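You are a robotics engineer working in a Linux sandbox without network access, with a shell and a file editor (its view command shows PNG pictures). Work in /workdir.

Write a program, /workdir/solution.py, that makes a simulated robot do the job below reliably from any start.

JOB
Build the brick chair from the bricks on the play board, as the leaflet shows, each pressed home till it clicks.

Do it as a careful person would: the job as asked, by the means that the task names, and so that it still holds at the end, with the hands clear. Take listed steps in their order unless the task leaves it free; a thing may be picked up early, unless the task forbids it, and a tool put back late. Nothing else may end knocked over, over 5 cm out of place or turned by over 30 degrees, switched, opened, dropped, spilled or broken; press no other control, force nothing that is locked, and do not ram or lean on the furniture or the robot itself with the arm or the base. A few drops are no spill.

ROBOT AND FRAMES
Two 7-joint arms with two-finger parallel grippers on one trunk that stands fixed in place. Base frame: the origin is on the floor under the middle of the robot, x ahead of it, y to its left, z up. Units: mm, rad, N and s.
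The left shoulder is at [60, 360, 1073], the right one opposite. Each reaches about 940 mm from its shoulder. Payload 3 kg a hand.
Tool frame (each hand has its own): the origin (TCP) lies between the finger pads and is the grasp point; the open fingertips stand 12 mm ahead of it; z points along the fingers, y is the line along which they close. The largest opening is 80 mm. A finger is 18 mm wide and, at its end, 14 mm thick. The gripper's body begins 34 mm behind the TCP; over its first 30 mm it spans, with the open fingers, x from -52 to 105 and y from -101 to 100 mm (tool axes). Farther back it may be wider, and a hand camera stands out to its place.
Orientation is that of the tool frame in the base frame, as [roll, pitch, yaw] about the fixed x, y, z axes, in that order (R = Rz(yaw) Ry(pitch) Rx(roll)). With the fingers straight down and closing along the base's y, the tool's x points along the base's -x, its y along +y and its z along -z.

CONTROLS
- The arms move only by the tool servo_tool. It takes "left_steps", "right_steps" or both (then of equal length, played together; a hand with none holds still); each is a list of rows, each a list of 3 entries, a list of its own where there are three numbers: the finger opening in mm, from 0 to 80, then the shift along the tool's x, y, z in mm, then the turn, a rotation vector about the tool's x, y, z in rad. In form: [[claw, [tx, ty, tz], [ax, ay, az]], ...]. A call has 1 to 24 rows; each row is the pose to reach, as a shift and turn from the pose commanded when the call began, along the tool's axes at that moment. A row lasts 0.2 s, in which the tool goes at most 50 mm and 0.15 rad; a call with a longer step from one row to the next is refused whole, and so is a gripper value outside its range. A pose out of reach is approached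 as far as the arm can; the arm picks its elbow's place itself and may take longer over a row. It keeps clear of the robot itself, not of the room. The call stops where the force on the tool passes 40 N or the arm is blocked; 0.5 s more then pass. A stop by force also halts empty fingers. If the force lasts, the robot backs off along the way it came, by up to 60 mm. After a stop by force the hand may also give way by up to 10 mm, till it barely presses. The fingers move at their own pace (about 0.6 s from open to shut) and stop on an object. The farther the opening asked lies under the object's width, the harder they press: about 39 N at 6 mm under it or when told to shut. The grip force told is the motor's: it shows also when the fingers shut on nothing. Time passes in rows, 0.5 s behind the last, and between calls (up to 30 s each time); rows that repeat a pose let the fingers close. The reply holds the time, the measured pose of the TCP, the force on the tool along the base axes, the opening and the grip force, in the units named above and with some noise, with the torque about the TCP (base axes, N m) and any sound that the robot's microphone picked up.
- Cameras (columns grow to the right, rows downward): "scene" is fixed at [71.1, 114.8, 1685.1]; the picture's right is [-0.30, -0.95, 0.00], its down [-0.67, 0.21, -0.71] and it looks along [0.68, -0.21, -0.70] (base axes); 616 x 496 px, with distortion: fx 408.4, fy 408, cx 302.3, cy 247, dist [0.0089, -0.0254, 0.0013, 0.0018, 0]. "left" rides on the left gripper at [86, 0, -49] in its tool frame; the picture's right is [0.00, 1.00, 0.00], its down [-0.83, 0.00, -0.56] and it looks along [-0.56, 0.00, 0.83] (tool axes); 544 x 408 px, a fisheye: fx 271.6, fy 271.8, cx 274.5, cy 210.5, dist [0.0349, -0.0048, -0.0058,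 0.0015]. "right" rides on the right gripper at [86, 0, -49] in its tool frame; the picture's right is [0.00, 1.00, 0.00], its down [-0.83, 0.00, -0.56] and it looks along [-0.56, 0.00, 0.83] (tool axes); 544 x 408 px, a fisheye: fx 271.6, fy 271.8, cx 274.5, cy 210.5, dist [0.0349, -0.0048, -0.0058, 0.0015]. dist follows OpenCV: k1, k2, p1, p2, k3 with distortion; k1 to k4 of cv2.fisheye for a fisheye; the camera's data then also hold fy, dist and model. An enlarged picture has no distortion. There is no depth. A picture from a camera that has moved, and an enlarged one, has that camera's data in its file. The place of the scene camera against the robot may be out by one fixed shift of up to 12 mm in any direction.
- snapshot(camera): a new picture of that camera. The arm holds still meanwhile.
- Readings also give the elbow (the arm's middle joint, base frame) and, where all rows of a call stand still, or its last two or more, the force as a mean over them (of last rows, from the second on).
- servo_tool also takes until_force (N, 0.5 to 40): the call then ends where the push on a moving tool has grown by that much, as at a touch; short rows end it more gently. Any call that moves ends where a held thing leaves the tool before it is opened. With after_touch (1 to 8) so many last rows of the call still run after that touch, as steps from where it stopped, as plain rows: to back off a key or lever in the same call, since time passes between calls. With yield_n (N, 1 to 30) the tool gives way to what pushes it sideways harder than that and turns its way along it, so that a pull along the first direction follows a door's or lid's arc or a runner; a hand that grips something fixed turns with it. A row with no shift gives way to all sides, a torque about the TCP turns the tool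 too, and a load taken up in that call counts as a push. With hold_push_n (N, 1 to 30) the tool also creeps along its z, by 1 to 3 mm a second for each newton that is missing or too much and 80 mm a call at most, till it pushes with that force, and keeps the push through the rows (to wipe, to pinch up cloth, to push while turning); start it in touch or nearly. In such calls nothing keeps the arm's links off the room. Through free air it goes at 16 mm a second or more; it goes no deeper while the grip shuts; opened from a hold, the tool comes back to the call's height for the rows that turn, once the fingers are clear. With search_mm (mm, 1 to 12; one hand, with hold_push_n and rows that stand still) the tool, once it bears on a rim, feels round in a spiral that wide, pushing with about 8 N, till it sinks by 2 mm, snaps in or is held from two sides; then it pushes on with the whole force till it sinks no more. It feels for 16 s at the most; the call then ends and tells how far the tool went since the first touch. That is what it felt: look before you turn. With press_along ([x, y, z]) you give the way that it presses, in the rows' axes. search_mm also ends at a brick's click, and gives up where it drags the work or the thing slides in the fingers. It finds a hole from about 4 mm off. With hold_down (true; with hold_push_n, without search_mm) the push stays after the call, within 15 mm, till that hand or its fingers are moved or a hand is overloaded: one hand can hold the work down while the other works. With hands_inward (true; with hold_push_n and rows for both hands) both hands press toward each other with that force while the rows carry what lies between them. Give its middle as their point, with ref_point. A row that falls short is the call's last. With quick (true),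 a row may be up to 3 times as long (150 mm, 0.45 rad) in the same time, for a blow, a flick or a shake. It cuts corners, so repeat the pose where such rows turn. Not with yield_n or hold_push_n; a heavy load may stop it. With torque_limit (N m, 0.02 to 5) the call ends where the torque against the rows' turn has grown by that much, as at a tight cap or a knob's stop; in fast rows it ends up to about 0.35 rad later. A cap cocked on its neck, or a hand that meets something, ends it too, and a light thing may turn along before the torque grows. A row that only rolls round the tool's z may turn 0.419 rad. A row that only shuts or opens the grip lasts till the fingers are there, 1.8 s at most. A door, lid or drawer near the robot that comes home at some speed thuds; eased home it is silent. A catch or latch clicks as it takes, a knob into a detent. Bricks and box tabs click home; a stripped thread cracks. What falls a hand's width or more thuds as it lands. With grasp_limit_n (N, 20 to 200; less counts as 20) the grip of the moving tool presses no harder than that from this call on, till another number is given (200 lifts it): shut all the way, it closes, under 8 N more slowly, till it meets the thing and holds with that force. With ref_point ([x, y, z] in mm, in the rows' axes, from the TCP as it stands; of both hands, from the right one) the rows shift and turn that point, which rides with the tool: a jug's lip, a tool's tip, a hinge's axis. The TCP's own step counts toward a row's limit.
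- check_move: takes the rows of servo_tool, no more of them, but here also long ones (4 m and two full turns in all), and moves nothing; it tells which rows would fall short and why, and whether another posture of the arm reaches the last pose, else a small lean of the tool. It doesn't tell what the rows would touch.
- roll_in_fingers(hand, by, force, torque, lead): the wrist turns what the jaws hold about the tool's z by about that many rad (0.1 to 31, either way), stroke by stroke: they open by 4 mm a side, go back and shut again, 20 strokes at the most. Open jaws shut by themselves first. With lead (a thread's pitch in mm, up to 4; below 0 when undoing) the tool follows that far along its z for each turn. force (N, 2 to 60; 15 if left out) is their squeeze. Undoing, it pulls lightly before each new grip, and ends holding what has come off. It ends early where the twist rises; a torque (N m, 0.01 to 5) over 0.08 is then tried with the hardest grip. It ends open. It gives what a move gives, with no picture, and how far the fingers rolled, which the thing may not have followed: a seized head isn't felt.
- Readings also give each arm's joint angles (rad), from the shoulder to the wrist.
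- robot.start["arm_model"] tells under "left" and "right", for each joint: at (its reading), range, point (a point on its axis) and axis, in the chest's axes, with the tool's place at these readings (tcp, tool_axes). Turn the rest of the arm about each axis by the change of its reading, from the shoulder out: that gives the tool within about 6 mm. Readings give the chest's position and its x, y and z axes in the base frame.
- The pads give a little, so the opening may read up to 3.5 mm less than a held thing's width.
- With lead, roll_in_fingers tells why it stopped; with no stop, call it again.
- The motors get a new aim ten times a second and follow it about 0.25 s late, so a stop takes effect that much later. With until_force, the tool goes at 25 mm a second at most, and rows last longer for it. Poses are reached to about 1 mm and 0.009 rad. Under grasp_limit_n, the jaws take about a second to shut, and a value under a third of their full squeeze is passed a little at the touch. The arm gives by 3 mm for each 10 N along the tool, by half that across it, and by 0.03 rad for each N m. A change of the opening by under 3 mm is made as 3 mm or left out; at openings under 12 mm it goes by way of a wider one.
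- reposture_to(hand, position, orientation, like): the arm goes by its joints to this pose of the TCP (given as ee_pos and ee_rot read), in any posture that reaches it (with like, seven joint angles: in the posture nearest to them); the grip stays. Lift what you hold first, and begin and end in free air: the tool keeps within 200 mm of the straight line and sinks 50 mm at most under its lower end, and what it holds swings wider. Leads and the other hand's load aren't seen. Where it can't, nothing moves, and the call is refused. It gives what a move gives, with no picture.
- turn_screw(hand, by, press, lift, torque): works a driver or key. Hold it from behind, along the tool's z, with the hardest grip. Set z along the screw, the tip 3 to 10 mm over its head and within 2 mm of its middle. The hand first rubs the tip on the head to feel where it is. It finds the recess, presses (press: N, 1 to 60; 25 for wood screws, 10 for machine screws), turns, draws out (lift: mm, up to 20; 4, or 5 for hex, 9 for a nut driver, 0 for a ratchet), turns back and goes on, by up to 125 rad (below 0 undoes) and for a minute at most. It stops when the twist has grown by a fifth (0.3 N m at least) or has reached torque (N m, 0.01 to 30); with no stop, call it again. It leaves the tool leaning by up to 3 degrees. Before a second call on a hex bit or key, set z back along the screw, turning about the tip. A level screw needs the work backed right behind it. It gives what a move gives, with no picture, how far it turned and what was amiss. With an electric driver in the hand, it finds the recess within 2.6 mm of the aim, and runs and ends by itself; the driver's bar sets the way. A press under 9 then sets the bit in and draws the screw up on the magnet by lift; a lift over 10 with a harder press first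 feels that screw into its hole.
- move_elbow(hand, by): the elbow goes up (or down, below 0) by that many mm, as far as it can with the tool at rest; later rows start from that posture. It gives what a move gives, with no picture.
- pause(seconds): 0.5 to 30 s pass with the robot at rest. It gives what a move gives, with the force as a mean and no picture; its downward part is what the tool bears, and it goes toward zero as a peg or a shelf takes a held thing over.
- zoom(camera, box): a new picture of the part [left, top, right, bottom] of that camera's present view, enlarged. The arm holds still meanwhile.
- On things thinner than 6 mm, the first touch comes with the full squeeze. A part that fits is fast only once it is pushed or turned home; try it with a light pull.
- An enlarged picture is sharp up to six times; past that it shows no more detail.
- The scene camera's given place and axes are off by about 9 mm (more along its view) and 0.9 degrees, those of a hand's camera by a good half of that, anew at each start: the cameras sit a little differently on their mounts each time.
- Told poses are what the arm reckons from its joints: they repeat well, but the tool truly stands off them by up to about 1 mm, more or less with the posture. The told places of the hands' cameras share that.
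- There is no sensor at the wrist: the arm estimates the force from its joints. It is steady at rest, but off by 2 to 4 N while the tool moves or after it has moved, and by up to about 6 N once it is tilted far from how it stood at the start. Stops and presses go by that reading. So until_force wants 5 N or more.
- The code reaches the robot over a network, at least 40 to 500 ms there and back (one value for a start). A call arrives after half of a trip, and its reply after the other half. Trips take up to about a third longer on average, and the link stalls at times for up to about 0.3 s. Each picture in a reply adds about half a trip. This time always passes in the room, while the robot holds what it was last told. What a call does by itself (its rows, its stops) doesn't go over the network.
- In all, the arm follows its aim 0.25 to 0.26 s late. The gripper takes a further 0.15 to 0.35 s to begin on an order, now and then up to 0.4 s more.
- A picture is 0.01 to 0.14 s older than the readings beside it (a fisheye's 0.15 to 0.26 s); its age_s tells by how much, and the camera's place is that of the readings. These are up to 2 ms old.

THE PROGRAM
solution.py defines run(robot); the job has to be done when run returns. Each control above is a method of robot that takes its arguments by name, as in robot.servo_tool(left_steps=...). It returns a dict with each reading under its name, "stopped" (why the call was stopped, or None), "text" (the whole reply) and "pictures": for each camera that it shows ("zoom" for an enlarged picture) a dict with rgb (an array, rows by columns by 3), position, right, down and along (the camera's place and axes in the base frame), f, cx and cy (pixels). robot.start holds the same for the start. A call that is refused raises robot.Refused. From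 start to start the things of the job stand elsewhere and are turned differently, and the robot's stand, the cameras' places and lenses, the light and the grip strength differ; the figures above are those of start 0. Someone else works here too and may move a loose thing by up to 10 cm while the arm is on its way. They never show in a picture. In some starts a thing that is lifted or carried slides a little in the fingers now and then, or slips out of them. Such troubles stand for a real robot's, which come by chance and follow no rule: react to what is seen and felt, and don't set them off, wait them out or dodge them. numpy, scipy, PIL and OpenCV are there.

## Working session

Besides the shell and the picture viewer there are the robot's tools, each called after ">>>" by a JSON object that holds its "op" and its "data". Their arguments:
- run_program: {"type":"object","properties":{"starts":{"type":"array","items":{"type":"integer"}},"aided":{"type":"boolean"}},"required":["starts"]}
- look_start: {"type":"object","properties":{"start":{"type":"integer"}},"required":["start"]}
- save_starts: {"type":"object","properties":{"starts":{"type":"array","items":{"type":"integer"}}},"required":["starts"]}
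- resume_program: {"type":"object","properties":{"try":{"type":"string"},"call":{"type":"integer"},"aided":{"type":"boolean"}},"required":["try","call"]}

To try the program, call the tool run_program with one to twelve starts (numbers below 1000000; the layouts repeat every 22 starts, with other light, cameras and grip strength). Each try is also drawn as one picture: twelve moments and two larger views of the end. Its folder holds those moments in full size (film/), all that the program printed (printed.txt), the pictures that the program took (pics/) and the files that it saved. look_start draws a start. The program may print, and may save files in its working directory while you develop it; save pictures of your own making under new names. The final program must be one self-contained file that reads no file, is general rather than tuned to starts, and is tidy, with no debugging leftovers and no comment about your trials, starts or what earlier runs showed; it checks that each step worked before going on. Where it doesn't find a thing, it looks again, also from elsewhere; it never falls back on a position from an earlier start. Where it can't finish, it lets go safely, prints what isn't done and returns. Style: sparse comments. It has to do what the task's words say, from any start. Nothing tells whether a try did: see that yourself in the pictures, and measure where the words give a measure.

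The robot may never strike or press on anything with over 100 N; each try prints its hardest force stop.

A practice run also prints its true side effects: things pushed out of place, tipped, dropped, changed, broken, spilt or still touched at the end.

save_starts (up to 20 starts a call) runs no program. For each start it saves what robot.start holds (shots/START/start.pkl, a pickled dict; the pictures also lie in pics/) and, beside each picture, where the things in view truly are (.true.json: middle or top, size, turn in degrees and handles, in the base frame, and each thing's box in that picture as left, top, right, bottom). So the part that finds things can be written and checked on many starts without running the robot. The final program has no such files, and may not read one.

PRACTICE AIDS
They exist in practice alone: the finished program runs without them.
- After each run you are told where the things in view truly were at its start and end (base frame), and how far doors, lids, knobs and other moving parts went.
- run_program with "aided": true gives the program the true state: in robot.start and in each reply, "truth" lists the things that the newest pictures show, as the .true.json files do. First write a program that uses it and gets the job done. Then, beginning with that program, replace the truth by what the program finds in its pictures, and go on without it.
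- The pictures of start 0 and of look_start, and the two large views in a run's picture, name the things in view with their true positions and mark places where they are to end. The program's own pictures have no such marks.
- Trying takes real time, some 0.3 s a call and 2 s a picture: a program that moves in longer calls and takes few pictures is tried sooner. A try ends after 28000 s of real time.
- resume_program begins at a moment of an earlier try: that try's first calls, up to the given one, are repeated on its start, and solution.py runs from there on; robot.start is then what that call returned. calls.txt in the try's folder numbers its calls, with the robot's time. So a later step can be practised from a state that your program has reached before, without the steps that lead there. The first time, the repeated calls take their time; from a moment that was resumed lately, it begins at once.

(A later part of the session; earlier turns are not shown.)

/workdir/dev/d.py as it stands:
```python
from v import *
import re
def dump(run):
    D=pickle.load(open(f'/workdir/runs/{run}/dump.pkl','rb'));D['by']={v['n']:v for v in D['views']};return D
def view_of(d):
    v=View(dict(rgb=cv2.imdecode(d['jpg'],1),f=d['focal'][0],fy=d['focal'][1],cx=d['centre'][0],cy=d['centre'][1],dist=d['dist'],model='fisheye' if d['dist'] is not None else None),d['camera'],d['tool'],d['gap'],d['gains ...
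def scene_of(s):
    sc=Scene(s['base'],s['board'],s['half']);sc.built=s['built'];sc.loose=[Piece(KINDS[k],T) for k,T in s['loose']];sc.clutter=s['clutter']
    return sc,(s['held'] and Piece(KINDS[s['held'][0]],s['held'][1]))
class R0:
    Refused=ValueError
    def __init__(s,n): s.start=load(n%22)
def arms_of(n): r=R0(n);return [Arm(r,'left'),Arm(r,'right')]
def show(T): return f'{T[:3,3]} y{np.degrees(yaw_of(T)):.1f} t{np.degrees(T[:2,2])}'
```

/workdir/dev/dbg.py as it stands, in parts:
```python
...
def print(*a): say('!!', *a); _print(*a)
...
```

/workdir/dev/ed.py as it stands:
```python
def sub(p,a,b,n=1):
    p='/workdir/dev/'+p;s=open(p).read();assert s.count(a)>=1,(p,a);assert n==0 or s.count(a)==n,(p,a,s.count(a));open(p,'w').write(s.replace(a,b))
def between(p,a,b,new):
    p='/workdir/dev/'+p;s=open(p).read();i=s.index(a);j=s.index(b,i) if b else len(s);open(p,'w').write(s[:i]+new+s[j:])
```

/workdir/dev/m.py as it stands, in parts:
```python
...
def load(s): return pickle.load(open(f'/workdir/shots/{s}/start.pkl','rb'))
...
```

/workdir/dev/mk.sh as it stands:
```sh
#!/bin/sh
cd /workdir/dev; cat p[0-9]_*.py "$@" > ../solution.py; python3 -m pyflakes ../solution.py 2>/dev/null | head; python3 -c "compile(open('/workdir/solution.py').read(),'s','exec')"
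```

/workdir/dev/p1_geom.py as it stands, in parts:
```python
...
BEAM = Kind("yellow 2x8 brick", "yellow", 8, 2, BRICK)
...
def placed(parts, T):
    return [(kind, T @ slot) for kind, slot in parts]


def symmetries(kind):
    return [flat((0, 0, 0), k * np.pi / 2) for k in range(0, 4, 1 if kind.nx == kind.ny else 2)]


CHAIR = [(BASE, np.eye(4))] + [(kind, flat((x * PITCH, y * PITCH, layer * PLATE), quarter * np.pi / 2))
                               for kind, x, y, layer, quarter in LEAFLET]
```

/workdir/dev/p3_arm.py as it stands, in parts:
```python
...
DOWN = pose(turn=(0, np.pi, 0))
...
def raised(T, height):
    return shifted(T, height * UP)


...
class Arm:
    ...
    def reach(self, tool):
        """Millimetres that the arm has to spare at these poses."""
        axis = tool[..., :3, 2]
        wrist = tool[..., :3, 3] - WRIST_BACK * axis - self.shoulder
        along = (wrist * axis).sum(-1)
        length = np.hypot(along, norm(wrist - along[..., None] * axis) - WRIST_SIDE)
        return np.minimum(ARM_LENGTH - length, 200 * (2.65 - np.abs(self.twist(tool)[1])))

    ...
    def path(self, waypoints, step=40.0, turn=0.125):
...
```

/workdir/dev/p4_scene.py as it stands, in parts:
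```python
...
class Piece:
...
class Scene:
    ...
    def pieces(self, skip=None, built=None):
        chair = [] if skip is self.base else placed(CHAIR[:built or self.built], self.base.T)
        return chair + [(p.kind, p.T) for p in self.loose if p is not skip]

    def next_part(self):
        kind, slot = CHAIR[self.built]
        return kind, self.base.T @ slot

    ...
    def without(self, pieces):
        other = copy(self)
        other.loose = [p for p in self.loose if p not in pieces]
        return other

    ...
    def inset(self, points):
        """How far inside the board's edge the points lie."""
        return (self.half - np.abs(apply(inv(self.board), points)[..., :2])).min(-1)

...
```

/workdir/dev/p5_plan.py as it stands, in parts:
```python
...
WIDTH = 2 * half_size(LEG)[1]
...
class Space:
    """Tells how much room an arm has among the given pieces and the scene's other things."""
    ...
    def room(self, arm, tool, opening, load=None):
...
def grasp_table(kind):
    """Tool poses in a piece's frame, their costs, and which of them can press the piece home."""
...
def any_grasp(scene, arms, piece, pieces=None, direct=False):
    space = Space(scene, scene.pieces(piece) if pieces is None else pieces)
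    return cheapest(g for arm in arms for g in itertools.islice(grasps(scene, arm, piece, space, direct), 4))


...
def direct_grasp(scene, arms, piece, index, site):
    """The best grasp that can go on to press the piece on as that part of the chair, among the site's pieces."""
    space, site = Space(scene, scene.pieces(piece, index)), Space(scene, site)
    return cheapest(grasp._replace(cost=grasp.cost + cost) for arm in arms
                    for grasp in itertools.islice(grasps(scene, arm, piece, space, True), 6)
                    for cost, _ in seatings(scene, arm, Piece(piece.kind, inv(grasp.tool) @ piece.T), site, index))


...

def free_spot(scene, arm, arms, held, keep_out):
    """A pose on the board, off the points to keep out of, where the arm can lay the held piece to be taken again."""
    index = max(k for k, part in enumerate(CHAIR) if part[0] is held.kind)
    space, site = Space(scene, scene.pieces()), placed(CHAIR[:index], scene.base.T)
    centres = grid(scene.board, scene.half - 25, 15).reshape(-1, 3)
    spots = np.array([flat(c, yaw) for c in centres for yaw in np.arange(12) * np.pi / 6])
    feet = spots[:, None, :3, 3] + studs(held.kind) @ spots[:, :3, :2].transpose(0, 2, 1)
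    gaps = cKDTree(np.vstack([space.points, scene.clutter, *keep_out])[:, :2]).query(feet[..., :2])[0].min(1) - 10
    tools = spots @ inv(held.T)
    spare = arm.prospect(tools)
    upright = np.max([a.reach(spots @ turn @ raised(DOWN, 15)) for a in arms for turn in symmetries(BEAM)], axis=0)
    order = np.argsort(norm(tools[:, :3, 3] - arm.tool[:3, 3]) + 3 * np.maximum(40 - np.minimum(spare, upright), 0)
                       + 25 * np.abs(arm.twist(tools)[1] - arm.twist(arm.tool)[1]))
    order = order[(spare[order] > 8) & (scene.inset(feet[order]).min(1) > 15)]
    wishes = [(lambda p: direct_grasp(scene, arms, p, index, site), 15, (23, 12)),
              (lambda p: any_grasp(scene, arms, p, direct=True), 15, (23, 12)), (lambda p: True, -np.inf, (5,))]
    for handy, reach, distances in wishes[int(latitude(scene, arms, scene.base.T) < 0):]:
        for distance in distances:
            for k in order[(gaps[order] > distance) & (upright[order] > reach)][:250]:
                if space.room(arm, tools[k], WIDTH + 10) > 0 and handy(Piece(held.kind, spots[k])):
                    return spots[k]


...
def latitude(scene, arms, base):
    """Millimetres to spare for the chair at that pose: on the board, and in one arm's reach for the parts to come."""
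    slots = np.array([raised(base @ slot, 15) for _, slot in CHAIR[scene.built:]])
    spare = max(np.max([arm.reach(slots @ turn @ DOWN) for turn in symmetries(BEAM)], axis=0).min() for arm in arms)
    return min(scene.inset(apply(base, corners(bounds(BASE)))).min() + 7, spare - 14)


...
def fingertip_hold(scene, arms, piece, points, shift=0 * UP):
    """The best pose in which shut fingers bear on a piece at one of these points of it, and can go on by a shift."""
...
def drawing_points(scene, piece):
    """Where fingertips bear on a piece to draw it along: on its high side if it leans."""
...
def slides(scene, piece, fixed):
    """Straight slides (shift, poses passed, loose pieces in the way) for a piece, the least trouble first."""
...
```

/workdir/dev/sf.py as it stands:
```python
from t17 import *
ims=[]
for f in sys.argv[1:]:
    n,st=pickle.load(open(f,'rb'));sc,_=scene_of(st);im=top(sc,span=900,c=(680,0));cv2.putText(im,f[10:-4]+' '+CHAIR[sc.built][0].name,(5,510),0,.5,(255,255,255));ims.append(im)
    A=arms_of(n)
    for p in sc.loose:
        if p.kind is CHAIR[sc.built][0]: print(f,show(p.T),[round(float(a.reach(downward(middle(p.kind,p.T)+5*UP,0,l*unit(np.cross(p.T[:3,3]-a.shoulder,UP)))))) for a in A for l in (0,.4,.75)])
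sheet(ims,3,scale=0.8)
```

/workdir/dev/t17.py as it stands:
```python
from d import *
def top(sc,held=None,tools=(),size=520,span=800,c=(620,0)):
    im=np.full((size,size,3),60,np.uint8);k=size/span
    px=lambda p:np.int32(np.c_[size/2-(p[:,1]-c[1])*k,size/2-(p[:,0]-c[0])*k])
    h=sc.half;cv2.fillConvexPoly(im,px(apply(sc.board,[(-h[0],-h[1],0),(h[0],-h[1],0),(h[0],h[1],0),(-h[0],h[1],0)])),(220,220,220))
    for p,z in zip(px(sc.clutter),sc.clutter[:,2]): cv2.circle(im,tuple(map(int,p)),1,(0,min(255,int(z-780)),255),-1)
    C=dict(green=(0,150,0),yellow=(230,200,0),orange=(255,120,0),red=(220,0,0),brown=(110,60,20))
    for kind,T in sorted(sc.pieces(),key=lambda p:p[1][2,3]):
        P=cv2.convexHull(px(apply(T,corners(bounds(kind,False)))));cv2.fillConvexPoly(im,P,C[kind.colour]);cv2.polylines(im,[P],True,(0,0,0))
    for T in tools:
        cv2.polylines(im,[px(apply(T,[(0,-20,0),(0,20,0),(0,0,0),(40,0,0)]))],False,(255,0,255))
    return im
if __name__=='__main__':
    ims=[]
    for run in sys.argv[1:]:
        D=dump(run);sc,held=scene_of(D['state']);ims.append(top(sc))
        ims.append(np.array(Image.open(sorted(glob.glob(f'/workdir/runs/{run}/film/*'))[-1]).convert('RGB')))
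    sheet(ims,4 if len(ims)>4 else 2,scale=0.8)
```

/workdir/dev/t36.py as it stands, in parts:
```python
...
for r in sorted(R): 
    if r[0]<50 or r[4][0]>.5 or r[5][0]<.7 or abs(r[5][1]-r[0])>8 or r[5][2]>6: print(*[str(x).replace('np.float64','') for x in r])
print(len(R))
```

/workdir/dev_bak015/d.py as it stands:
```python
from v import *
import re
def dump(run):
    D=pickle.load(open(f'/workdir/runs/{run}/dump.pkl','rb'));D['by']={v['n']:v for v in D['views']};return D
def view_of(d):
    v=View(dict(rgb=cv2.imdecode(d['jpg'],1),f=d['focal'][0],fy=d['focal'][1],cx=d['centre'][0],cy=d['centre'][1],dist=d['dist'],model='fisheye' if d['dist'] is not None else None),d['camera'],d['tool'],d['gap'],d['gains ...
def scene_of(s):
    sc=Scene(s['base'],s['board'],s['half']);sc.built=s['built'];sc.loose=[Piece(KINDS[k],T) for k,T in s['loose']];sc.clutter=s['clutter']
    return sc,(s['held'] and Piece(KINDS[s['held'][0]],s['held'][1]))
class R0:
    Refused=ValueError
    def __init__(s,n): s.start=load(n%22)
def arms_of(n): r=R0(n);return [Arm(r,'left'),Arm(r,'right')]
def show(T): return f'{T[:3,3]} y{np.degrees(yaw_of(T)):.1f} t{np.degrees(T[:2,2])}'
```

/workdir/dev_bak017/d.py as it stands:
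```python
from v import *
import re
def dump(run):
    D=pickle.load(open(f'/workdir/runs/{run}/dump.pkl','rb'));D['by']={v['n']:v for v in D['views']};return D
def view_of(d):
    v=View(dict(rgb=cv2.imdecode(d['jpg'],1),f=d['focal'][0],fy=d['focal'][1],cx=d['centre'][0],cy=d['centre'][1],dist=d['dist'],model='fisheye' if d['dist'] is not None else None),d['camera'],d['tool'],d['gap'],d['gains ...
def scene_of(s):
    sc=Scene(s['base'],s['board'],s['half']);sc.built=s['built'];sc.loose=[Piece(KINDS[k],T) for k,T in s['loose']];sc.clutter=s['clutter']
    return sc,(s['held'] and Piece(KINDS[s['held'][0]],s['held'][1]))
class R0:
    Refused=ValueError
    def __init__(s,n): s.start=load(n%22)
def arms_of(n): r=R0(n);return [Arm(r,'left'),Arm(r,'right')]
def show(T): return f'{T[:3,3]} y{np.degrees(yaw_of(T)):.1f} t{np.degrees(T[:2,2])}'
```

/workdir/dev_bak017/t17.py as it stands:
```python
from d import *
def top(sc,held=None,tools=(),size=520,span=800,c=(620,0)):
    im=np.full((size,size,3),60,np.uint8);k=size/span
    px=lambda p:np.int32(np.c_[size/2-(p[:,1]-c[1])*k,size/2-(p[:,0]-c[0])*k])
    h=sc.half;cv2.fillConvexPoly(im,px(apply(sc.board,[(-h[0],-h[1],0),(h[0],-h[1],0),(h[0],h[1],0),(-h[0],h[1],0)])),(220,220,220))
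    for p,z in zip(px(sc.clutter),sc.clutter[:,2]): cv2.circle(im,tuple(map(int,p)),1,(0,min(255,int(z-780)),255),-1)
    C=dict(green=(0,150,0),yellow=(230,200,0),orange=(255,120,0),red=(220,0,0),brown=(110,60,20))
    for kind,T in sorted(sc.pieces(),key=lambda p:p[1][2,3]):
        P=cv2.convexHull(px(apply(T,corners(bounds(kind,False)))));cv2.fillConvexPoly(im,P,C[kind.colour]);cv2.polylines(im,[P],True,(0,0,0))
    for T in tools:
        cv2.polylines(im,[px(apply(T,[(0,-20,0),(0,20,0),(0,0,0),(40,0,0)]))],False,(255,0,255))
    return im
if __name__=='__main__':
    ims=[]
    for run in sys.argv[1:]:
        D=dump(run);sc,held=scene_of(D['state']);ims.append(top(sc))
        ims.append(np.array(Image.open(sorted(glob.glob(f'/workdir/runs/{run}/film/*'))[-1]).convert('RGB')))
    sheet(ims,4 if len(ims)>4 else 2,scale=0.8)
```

View /workdir/runs/020_start63/film.png

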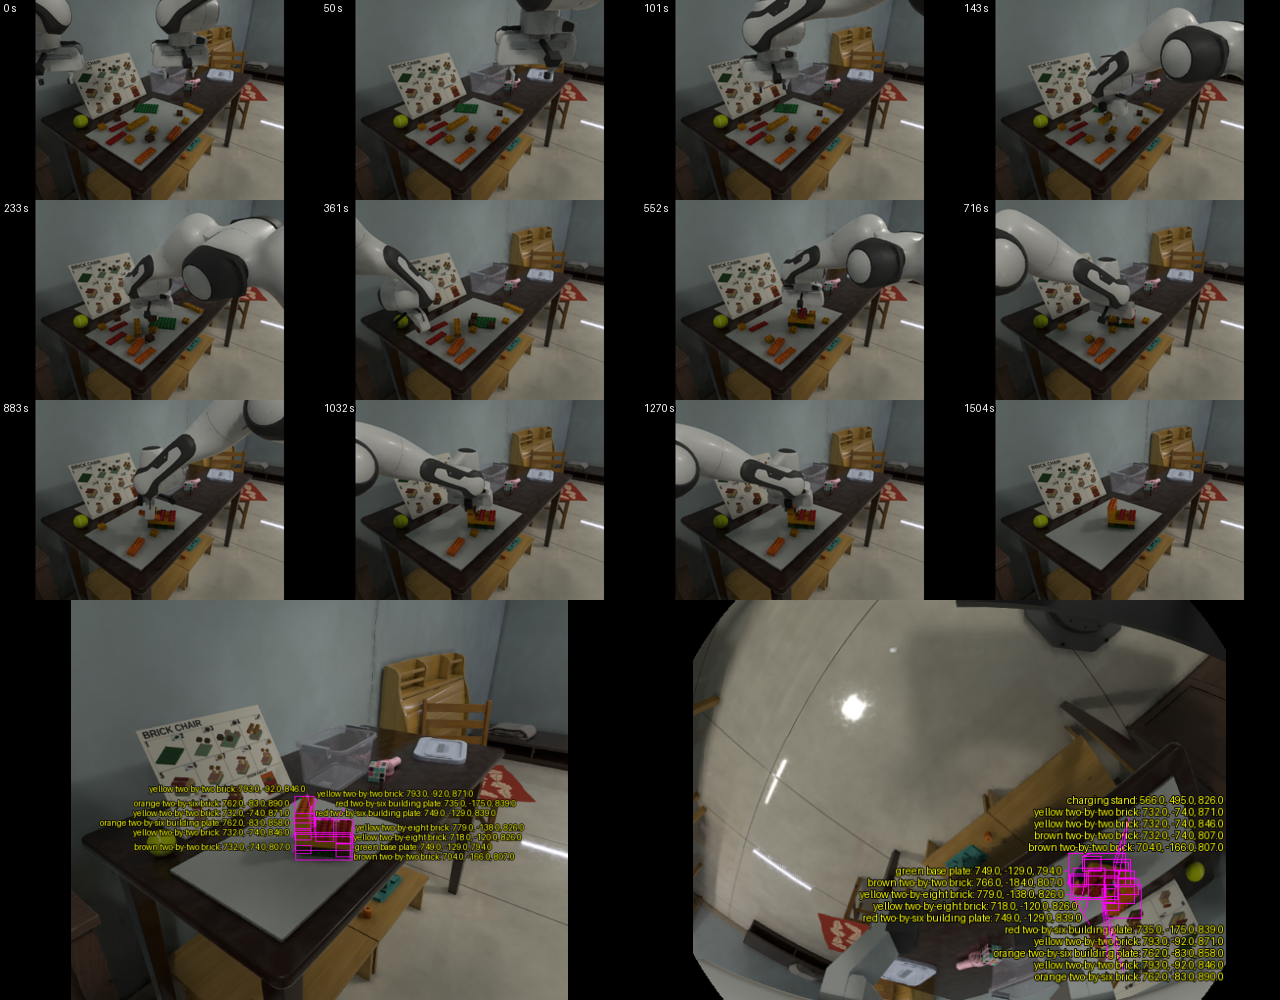

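```bash
cd /workdir/dev; export OMP_NUM_THREADS=1; python3 sf.py /tmp/fail_new_105.pkl /tmp/fail_new_116.pkl /tmp/fail_new_108.pkl; cat > t41.py <<'EOF'
from d import *
for f in sys.argv[1:]:
    n,st=pickle.load(open(f,'rb'));sc,_=scene_of(st);A=arms_of(n)
    for a in A: a.aim=a.tool=a.parking
    print(f,show(sc.base.T),'built',sc.built,'lat',round(latitude(sc,A,sc.base.T)))
    kind,slot=sc.next_part();sp=Space(sc,sc.pieces());ch=Space(sc,placed(CHAIR[:sc.built],sc.base.T))
    local,cost,plain=grasp_table(kind)
    for a in A:
        print(a.side,[(round(a.reach(slot@T)),round(a.reach(raised(slot@T,50))),round(sp.room(a,slot@T,WIDTH+3),1),round(ch.room(a,slot@T,WIDTH+3),1)) for T in local[plain]])
EOF
python3 t41.py /tmp/fail_new_105.pkl /tmp/fail_new_116.pkl /tmp/fail_new_108.pkl | sed 's/np.float64//g'
```

```text
/tmp/fail_new_105.pkl [634.09  -8.37 787.9 ] y11.5 t[0. 0.] [121, 185, 207, 130, 193, 216]
/tmp/fail_new_105.pkl [ 796.03 -153.62  787.9 ] y0.0 t[0. 0.] [-94, -27, 2, 39, 104, 130]
/tmp/fail_new_116.pkl [612.97  45.17 787.86] y-125.7 t[0. 0.] [166, 229, 250, 117, 181, 204]
/tmp/fail_new_116.pkl [ 757.22 -147.99  787.86] y0.0 t[0. 0.] [-59, 8, 36, 74, 139, 164]
/tmp/fail_new_108.pkl [ 918.58 -126.52  788.  ] y124.0 t[0. 0.] [-183, -115, -84, -86, -19, 10]
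/tmp/fail_new_105.pkl [731.58 141.51 787.9 ] y-159.3 t[0. 0.] built 7 lat 26
left [(100, 100, (6.2), (6.2)), (80, 79, (5.7), (5.7)), (119, 120, (5.7), (5.7)), (58, 57, (5.3), (5.3)), (136, 137, (5.3), (5.3)), (-76, -76, (6.2), (6.2)), (-76, -76, (5.7), (5.7)), (-77, -77, (5.7), (5.7)), (-76, -76, (5.3), (5.3)), (-77, -77, (5.3), (5.3))]
right [(-32, -32, (6.2), (6.2)), (-23, -23, (5.7), (5.7)), (-41, -41, (5.7), (5.7)), (-17, -16, (5.3), (5.3)), (-52, -52, (5.3), (5.3)), (-32, -32, (6.2), (6.2)), (-41, -41, (5.7), (5.7)), (-23, -23, (5.7), (5.7)), (-52, -52, (5.3), (5.3)), (-17, -16, (5.3), (5.3))]
/tmp/fail_new_116.pkl [705.91 150.28 787.86] y-162.5 t[0. 0.] built 7 lat 31
left [(128, 127, (6.2), (6.2)), (108, 107, (5.7), (5.7)), (145, 145, (5.7), (5.7)), (88, 87, (5.3), (5.3)), (160, 161, (5.3), (5.3)), (-65, -65, (6.2), (6.2)), (-65, -65, (5.7), (5.7)), (-65, -65, (5.7), (5.7)), (-65, -65, (5.3), (5.3)), (-66, -66, (5.3), (5.3))]
right [(-16, -17, (6.2), (6.2)), (-14, -14, (5.7), (5.7)), (-28, -29, (5.7), (5.7)), (-14, -14, (5.3), (5.3)), (-42, -42, (5.3), (5.3)), (-16, -17, (6.2), (6.2)), (-28, -29, (5.7), (5.7)), (-6, -6, (5.7), (5.7)), (-42, -42, (5.3), (5.3)), (3, 4, (5.3), (5.3))]
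/tmp/fail_new_108.pkl [ 748.   -113.66  788.  ] y-167.7 t[0. 0.] built 8 lat 10
left [(3, 3, (0.4), (0.4)), (-21, -22, (0.4), (0.4)), (26, 27, (0.4), (0.4)), (-48, -49, (0.4), (0.4)), (47, 49, (0.4), (0.4)), (-83, -83, (0.4), (0.4)), (-83, -83, (0.4), (0.4)), (-83, -83, (0.4), (0.4)), (-84, -84, (0.4), (0.4)), (-83, -83, (0.4), (0.4))]
right [(31, 31, (0.4), (0.4)), (31, 31, (0.4), (0.4)), (31, 31, (0.4), (0.4)), (32, 32, (0.4), (0.4)), (30, 30, (0.4), (0.4)), (123, 123, (0.4), (0.4)), (118, 118, (0.4), (0.4)), (127, 127, (0.4), (0.4)), (112, 111, (0.4), (0.4)), (129, 129, (0.4), (0.4))]
```

View /workdir/v/a.png

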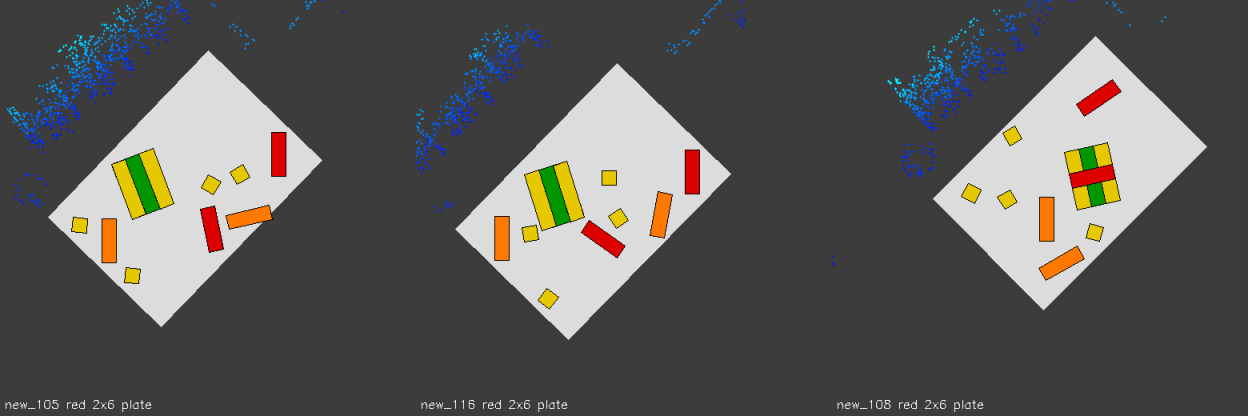

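```bash
cd /workdir/dev; export OMP_NUM_THREADS=1; cat > /tmp/e.py <<'EOF'
import sys; sys.path.insert(0,'/workdir/dev')
from ed import *
between('p5_plan.py','def free_spot','    centres = grid','''def reach_over(arm, poses):
    """Millimetres that the arm has to spare over pieces at these poses, with the hand upright."""
    return np.max([arm.reach(poses @ turn @ raised(DOWN, 15)) for turn in symmetries(BEAM)], axis=0)


def free_spot(scene, arm, arms, held, keep_out):
    """A pose on the board, off the points to keep out of, where the arm can lay the held piece to be taken again."""
    def serves(*indices):
        return lambda p: all(direct_grasp(scene, arms, p, k, placed(CHAIR[:k], scene.base.T)) for k in set(indices))

    uses = [k for k in range(scene.built, len(CHAIR)) if CHAIR[k][0] is held.kind] or [scene.built]
    fitters = [a for a in arms if reach_over(a, scene.base.T @ CHAIR[uses[0]][1]) > 0] or arms
    space = Space(scene, scene.pieces())
''')
sub('p5_plan.py','''np.max([a.reach(spots @ turn @ raised(DOWN, 15)) for a in arms for turn in symmetries(BEAM)], axis=0)''','''np.max([reach_over(a, spots) for a in fitters], axis=0)''')
between('p5_plan.py','    wishes = [(lambda','        for distance in','''    wishes = [(serves(uses[0], uses[-1]), 15, (23, 12)), (serves(uses[0]), 15, (23, 12)),
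              (lambda p: any_grasp(scene, arms, p, direct=True), 15, (23, 12)), (lambda p: True, -np.inf, (5,))]
    for handy, reach, distances in wishes[2 * (latitude(scene, arms, scene.base.T) < 0):]:
''')
sub('p5_plan.py','''    slots = np.array([raised(base @ slot, 15) for _, slot in CHAIR[scene.built:]])
    spare = max(np.max([arm.reach(slots @ turn @ DOWN) for turn in symmetries(BEAM)], axis=0).min() for arm in arms)
''','''    slots = np.array([base @ slot for _, slot in CHAIR[scene.built:]])
    spare = max(reach_over(arm, slots).min() for arm in arms)
''')
EOF
python3 /tmp/e.py; ./mk.sh; (python3 sim.py new '[105,116]' > /tmp/s4.txt 2>&1 &); cat > t39.py <<'EOF'
from d import *
n,st=pickle.load(open(sys.argv[1],'rb'));sc,_=scene_of(st);A=arms_of(n)
p=[p for p in sc.loose if p.kind is CHAIR[sc.built][0]][0]
pts=drawing_points(sc,p);h=fingertip_hold(sc,A,p,pts);print('hold',h and (h.cost,h.arm.reach(h.tool)),'inset',sc.inset(p.T[:3,3]),any_grasp(sc,A,p))
for shift,swept,bl in slides(sc,p,[sc.base]):
    g=any_grasp(sc.without([p]),A,Piece(p.kind,swept[-1][1]));h=fingertip_hold(sc,A,p,pts,shift)
    if g: print(shift,g and round(g.cost),h and round(h.cost),len(bl))
EOF
python3 t39.py /tmp/fail_new_108.pkl
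```

```text
hold (np.float64(53.841347307351185), np.float64(13.026097701620188)) inset 89.95167193585553 None
[-53.03 -53.03   0.  ] 87 None 0
[-70.71 -70.71   0.  ] 36 None 0
[-38.27 -92.39   0.  ] 71 None 0
[-88.39 -88.39   0.  ] 9 None 0
[ -47.84 -115.48    0.  ] 30 None 0
[-106.07  106.07    0.  ] 71 None 0
[-106.07 -106.07    0.  ] 6 None 0
[ -57.4  -138.58    0.  ] 21 None 0
[-123.74  123.74    0.  ] 33 None 0
[-123.74 -123.74    0.  ] 6 None 0
[-141.42  141.42    0.  ] 16 None 0
[-141.42 -141.42    0.  ] 7 None 0
[-66.97 161.68   0.  ] 32 None 1
[-169.71  169.71    0.  ] 1 None 1
```

```bash
cat /tmp/s4.txt; cd /workdir; ls; ls dev; wc -l solution.py dev/p*.py; ps aux | grep -E "sim|python" | head
```

```text
new 105 st 16 ok 31s Ly2 1 2 3 4 Lo6 Ly8 Ly2 Lr6 5 Lr6 6 7 Lr6 8 9 10 11 12 13 14
dev
dev_bak015
dev_bak017
dev_bak020
pics
runs
shots
solution.py
start0
v
common.py
d.py
dbg.py
e2.py
e3.py
e4.py
e5.py
e6.py
ed.py
f.sh
lg.py
lib0.py
m.py
mk.sh
old_p5.txt
old_p6.txt
p1_geom.py
p2_vision.py
p3_arm.py
p4_scene.py
p5_plan.py
p6_build.py
ps.py
ps2.py
ps3.py
ps4.py
ps5.py
ps6.py
ps7.py
sf.py
sim.py
t1.py
t10.py
t11.py
t12.py
t13.py
t14.py
t15.py
t16.py
t17.py
t18.py
t19.py
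t2.py
t20.py
t21.py
t22.py
t23.py
t24.py
t25.py
t26.py
t27.py
t28.py
t29.py
t3.py
t30.py
t31.py
t32.py
t33.py
t34.py
t35.py
t36.py
t37.py
t38.py
t39.py
t4.py
t40.py
t41.py
t5.py
t6.py
t7.py
t8.py
t9.py
tt.py
tumble.py
v.py
  1858 solution.py
   197 dev/p1_geom.py
   303 dev/p2_vision.py
   177 dev/p3_arm.py
   268 dev/p4_scene.py
   324 dev/p5_plan.py
   589 dev/p6_build.py
    13 dev/ps.py
    35 dev/ps2.py
    10 dev/ps3.py
    21 dev/ps4.py
    22 dev/ps5.py
    17 dev/ps6.py
    15 dev/ps7.py
  3849 total
agent     8403  0.0  0.0   4320  2676 ?        S    19:40   0:00 grep -E sim|python
```

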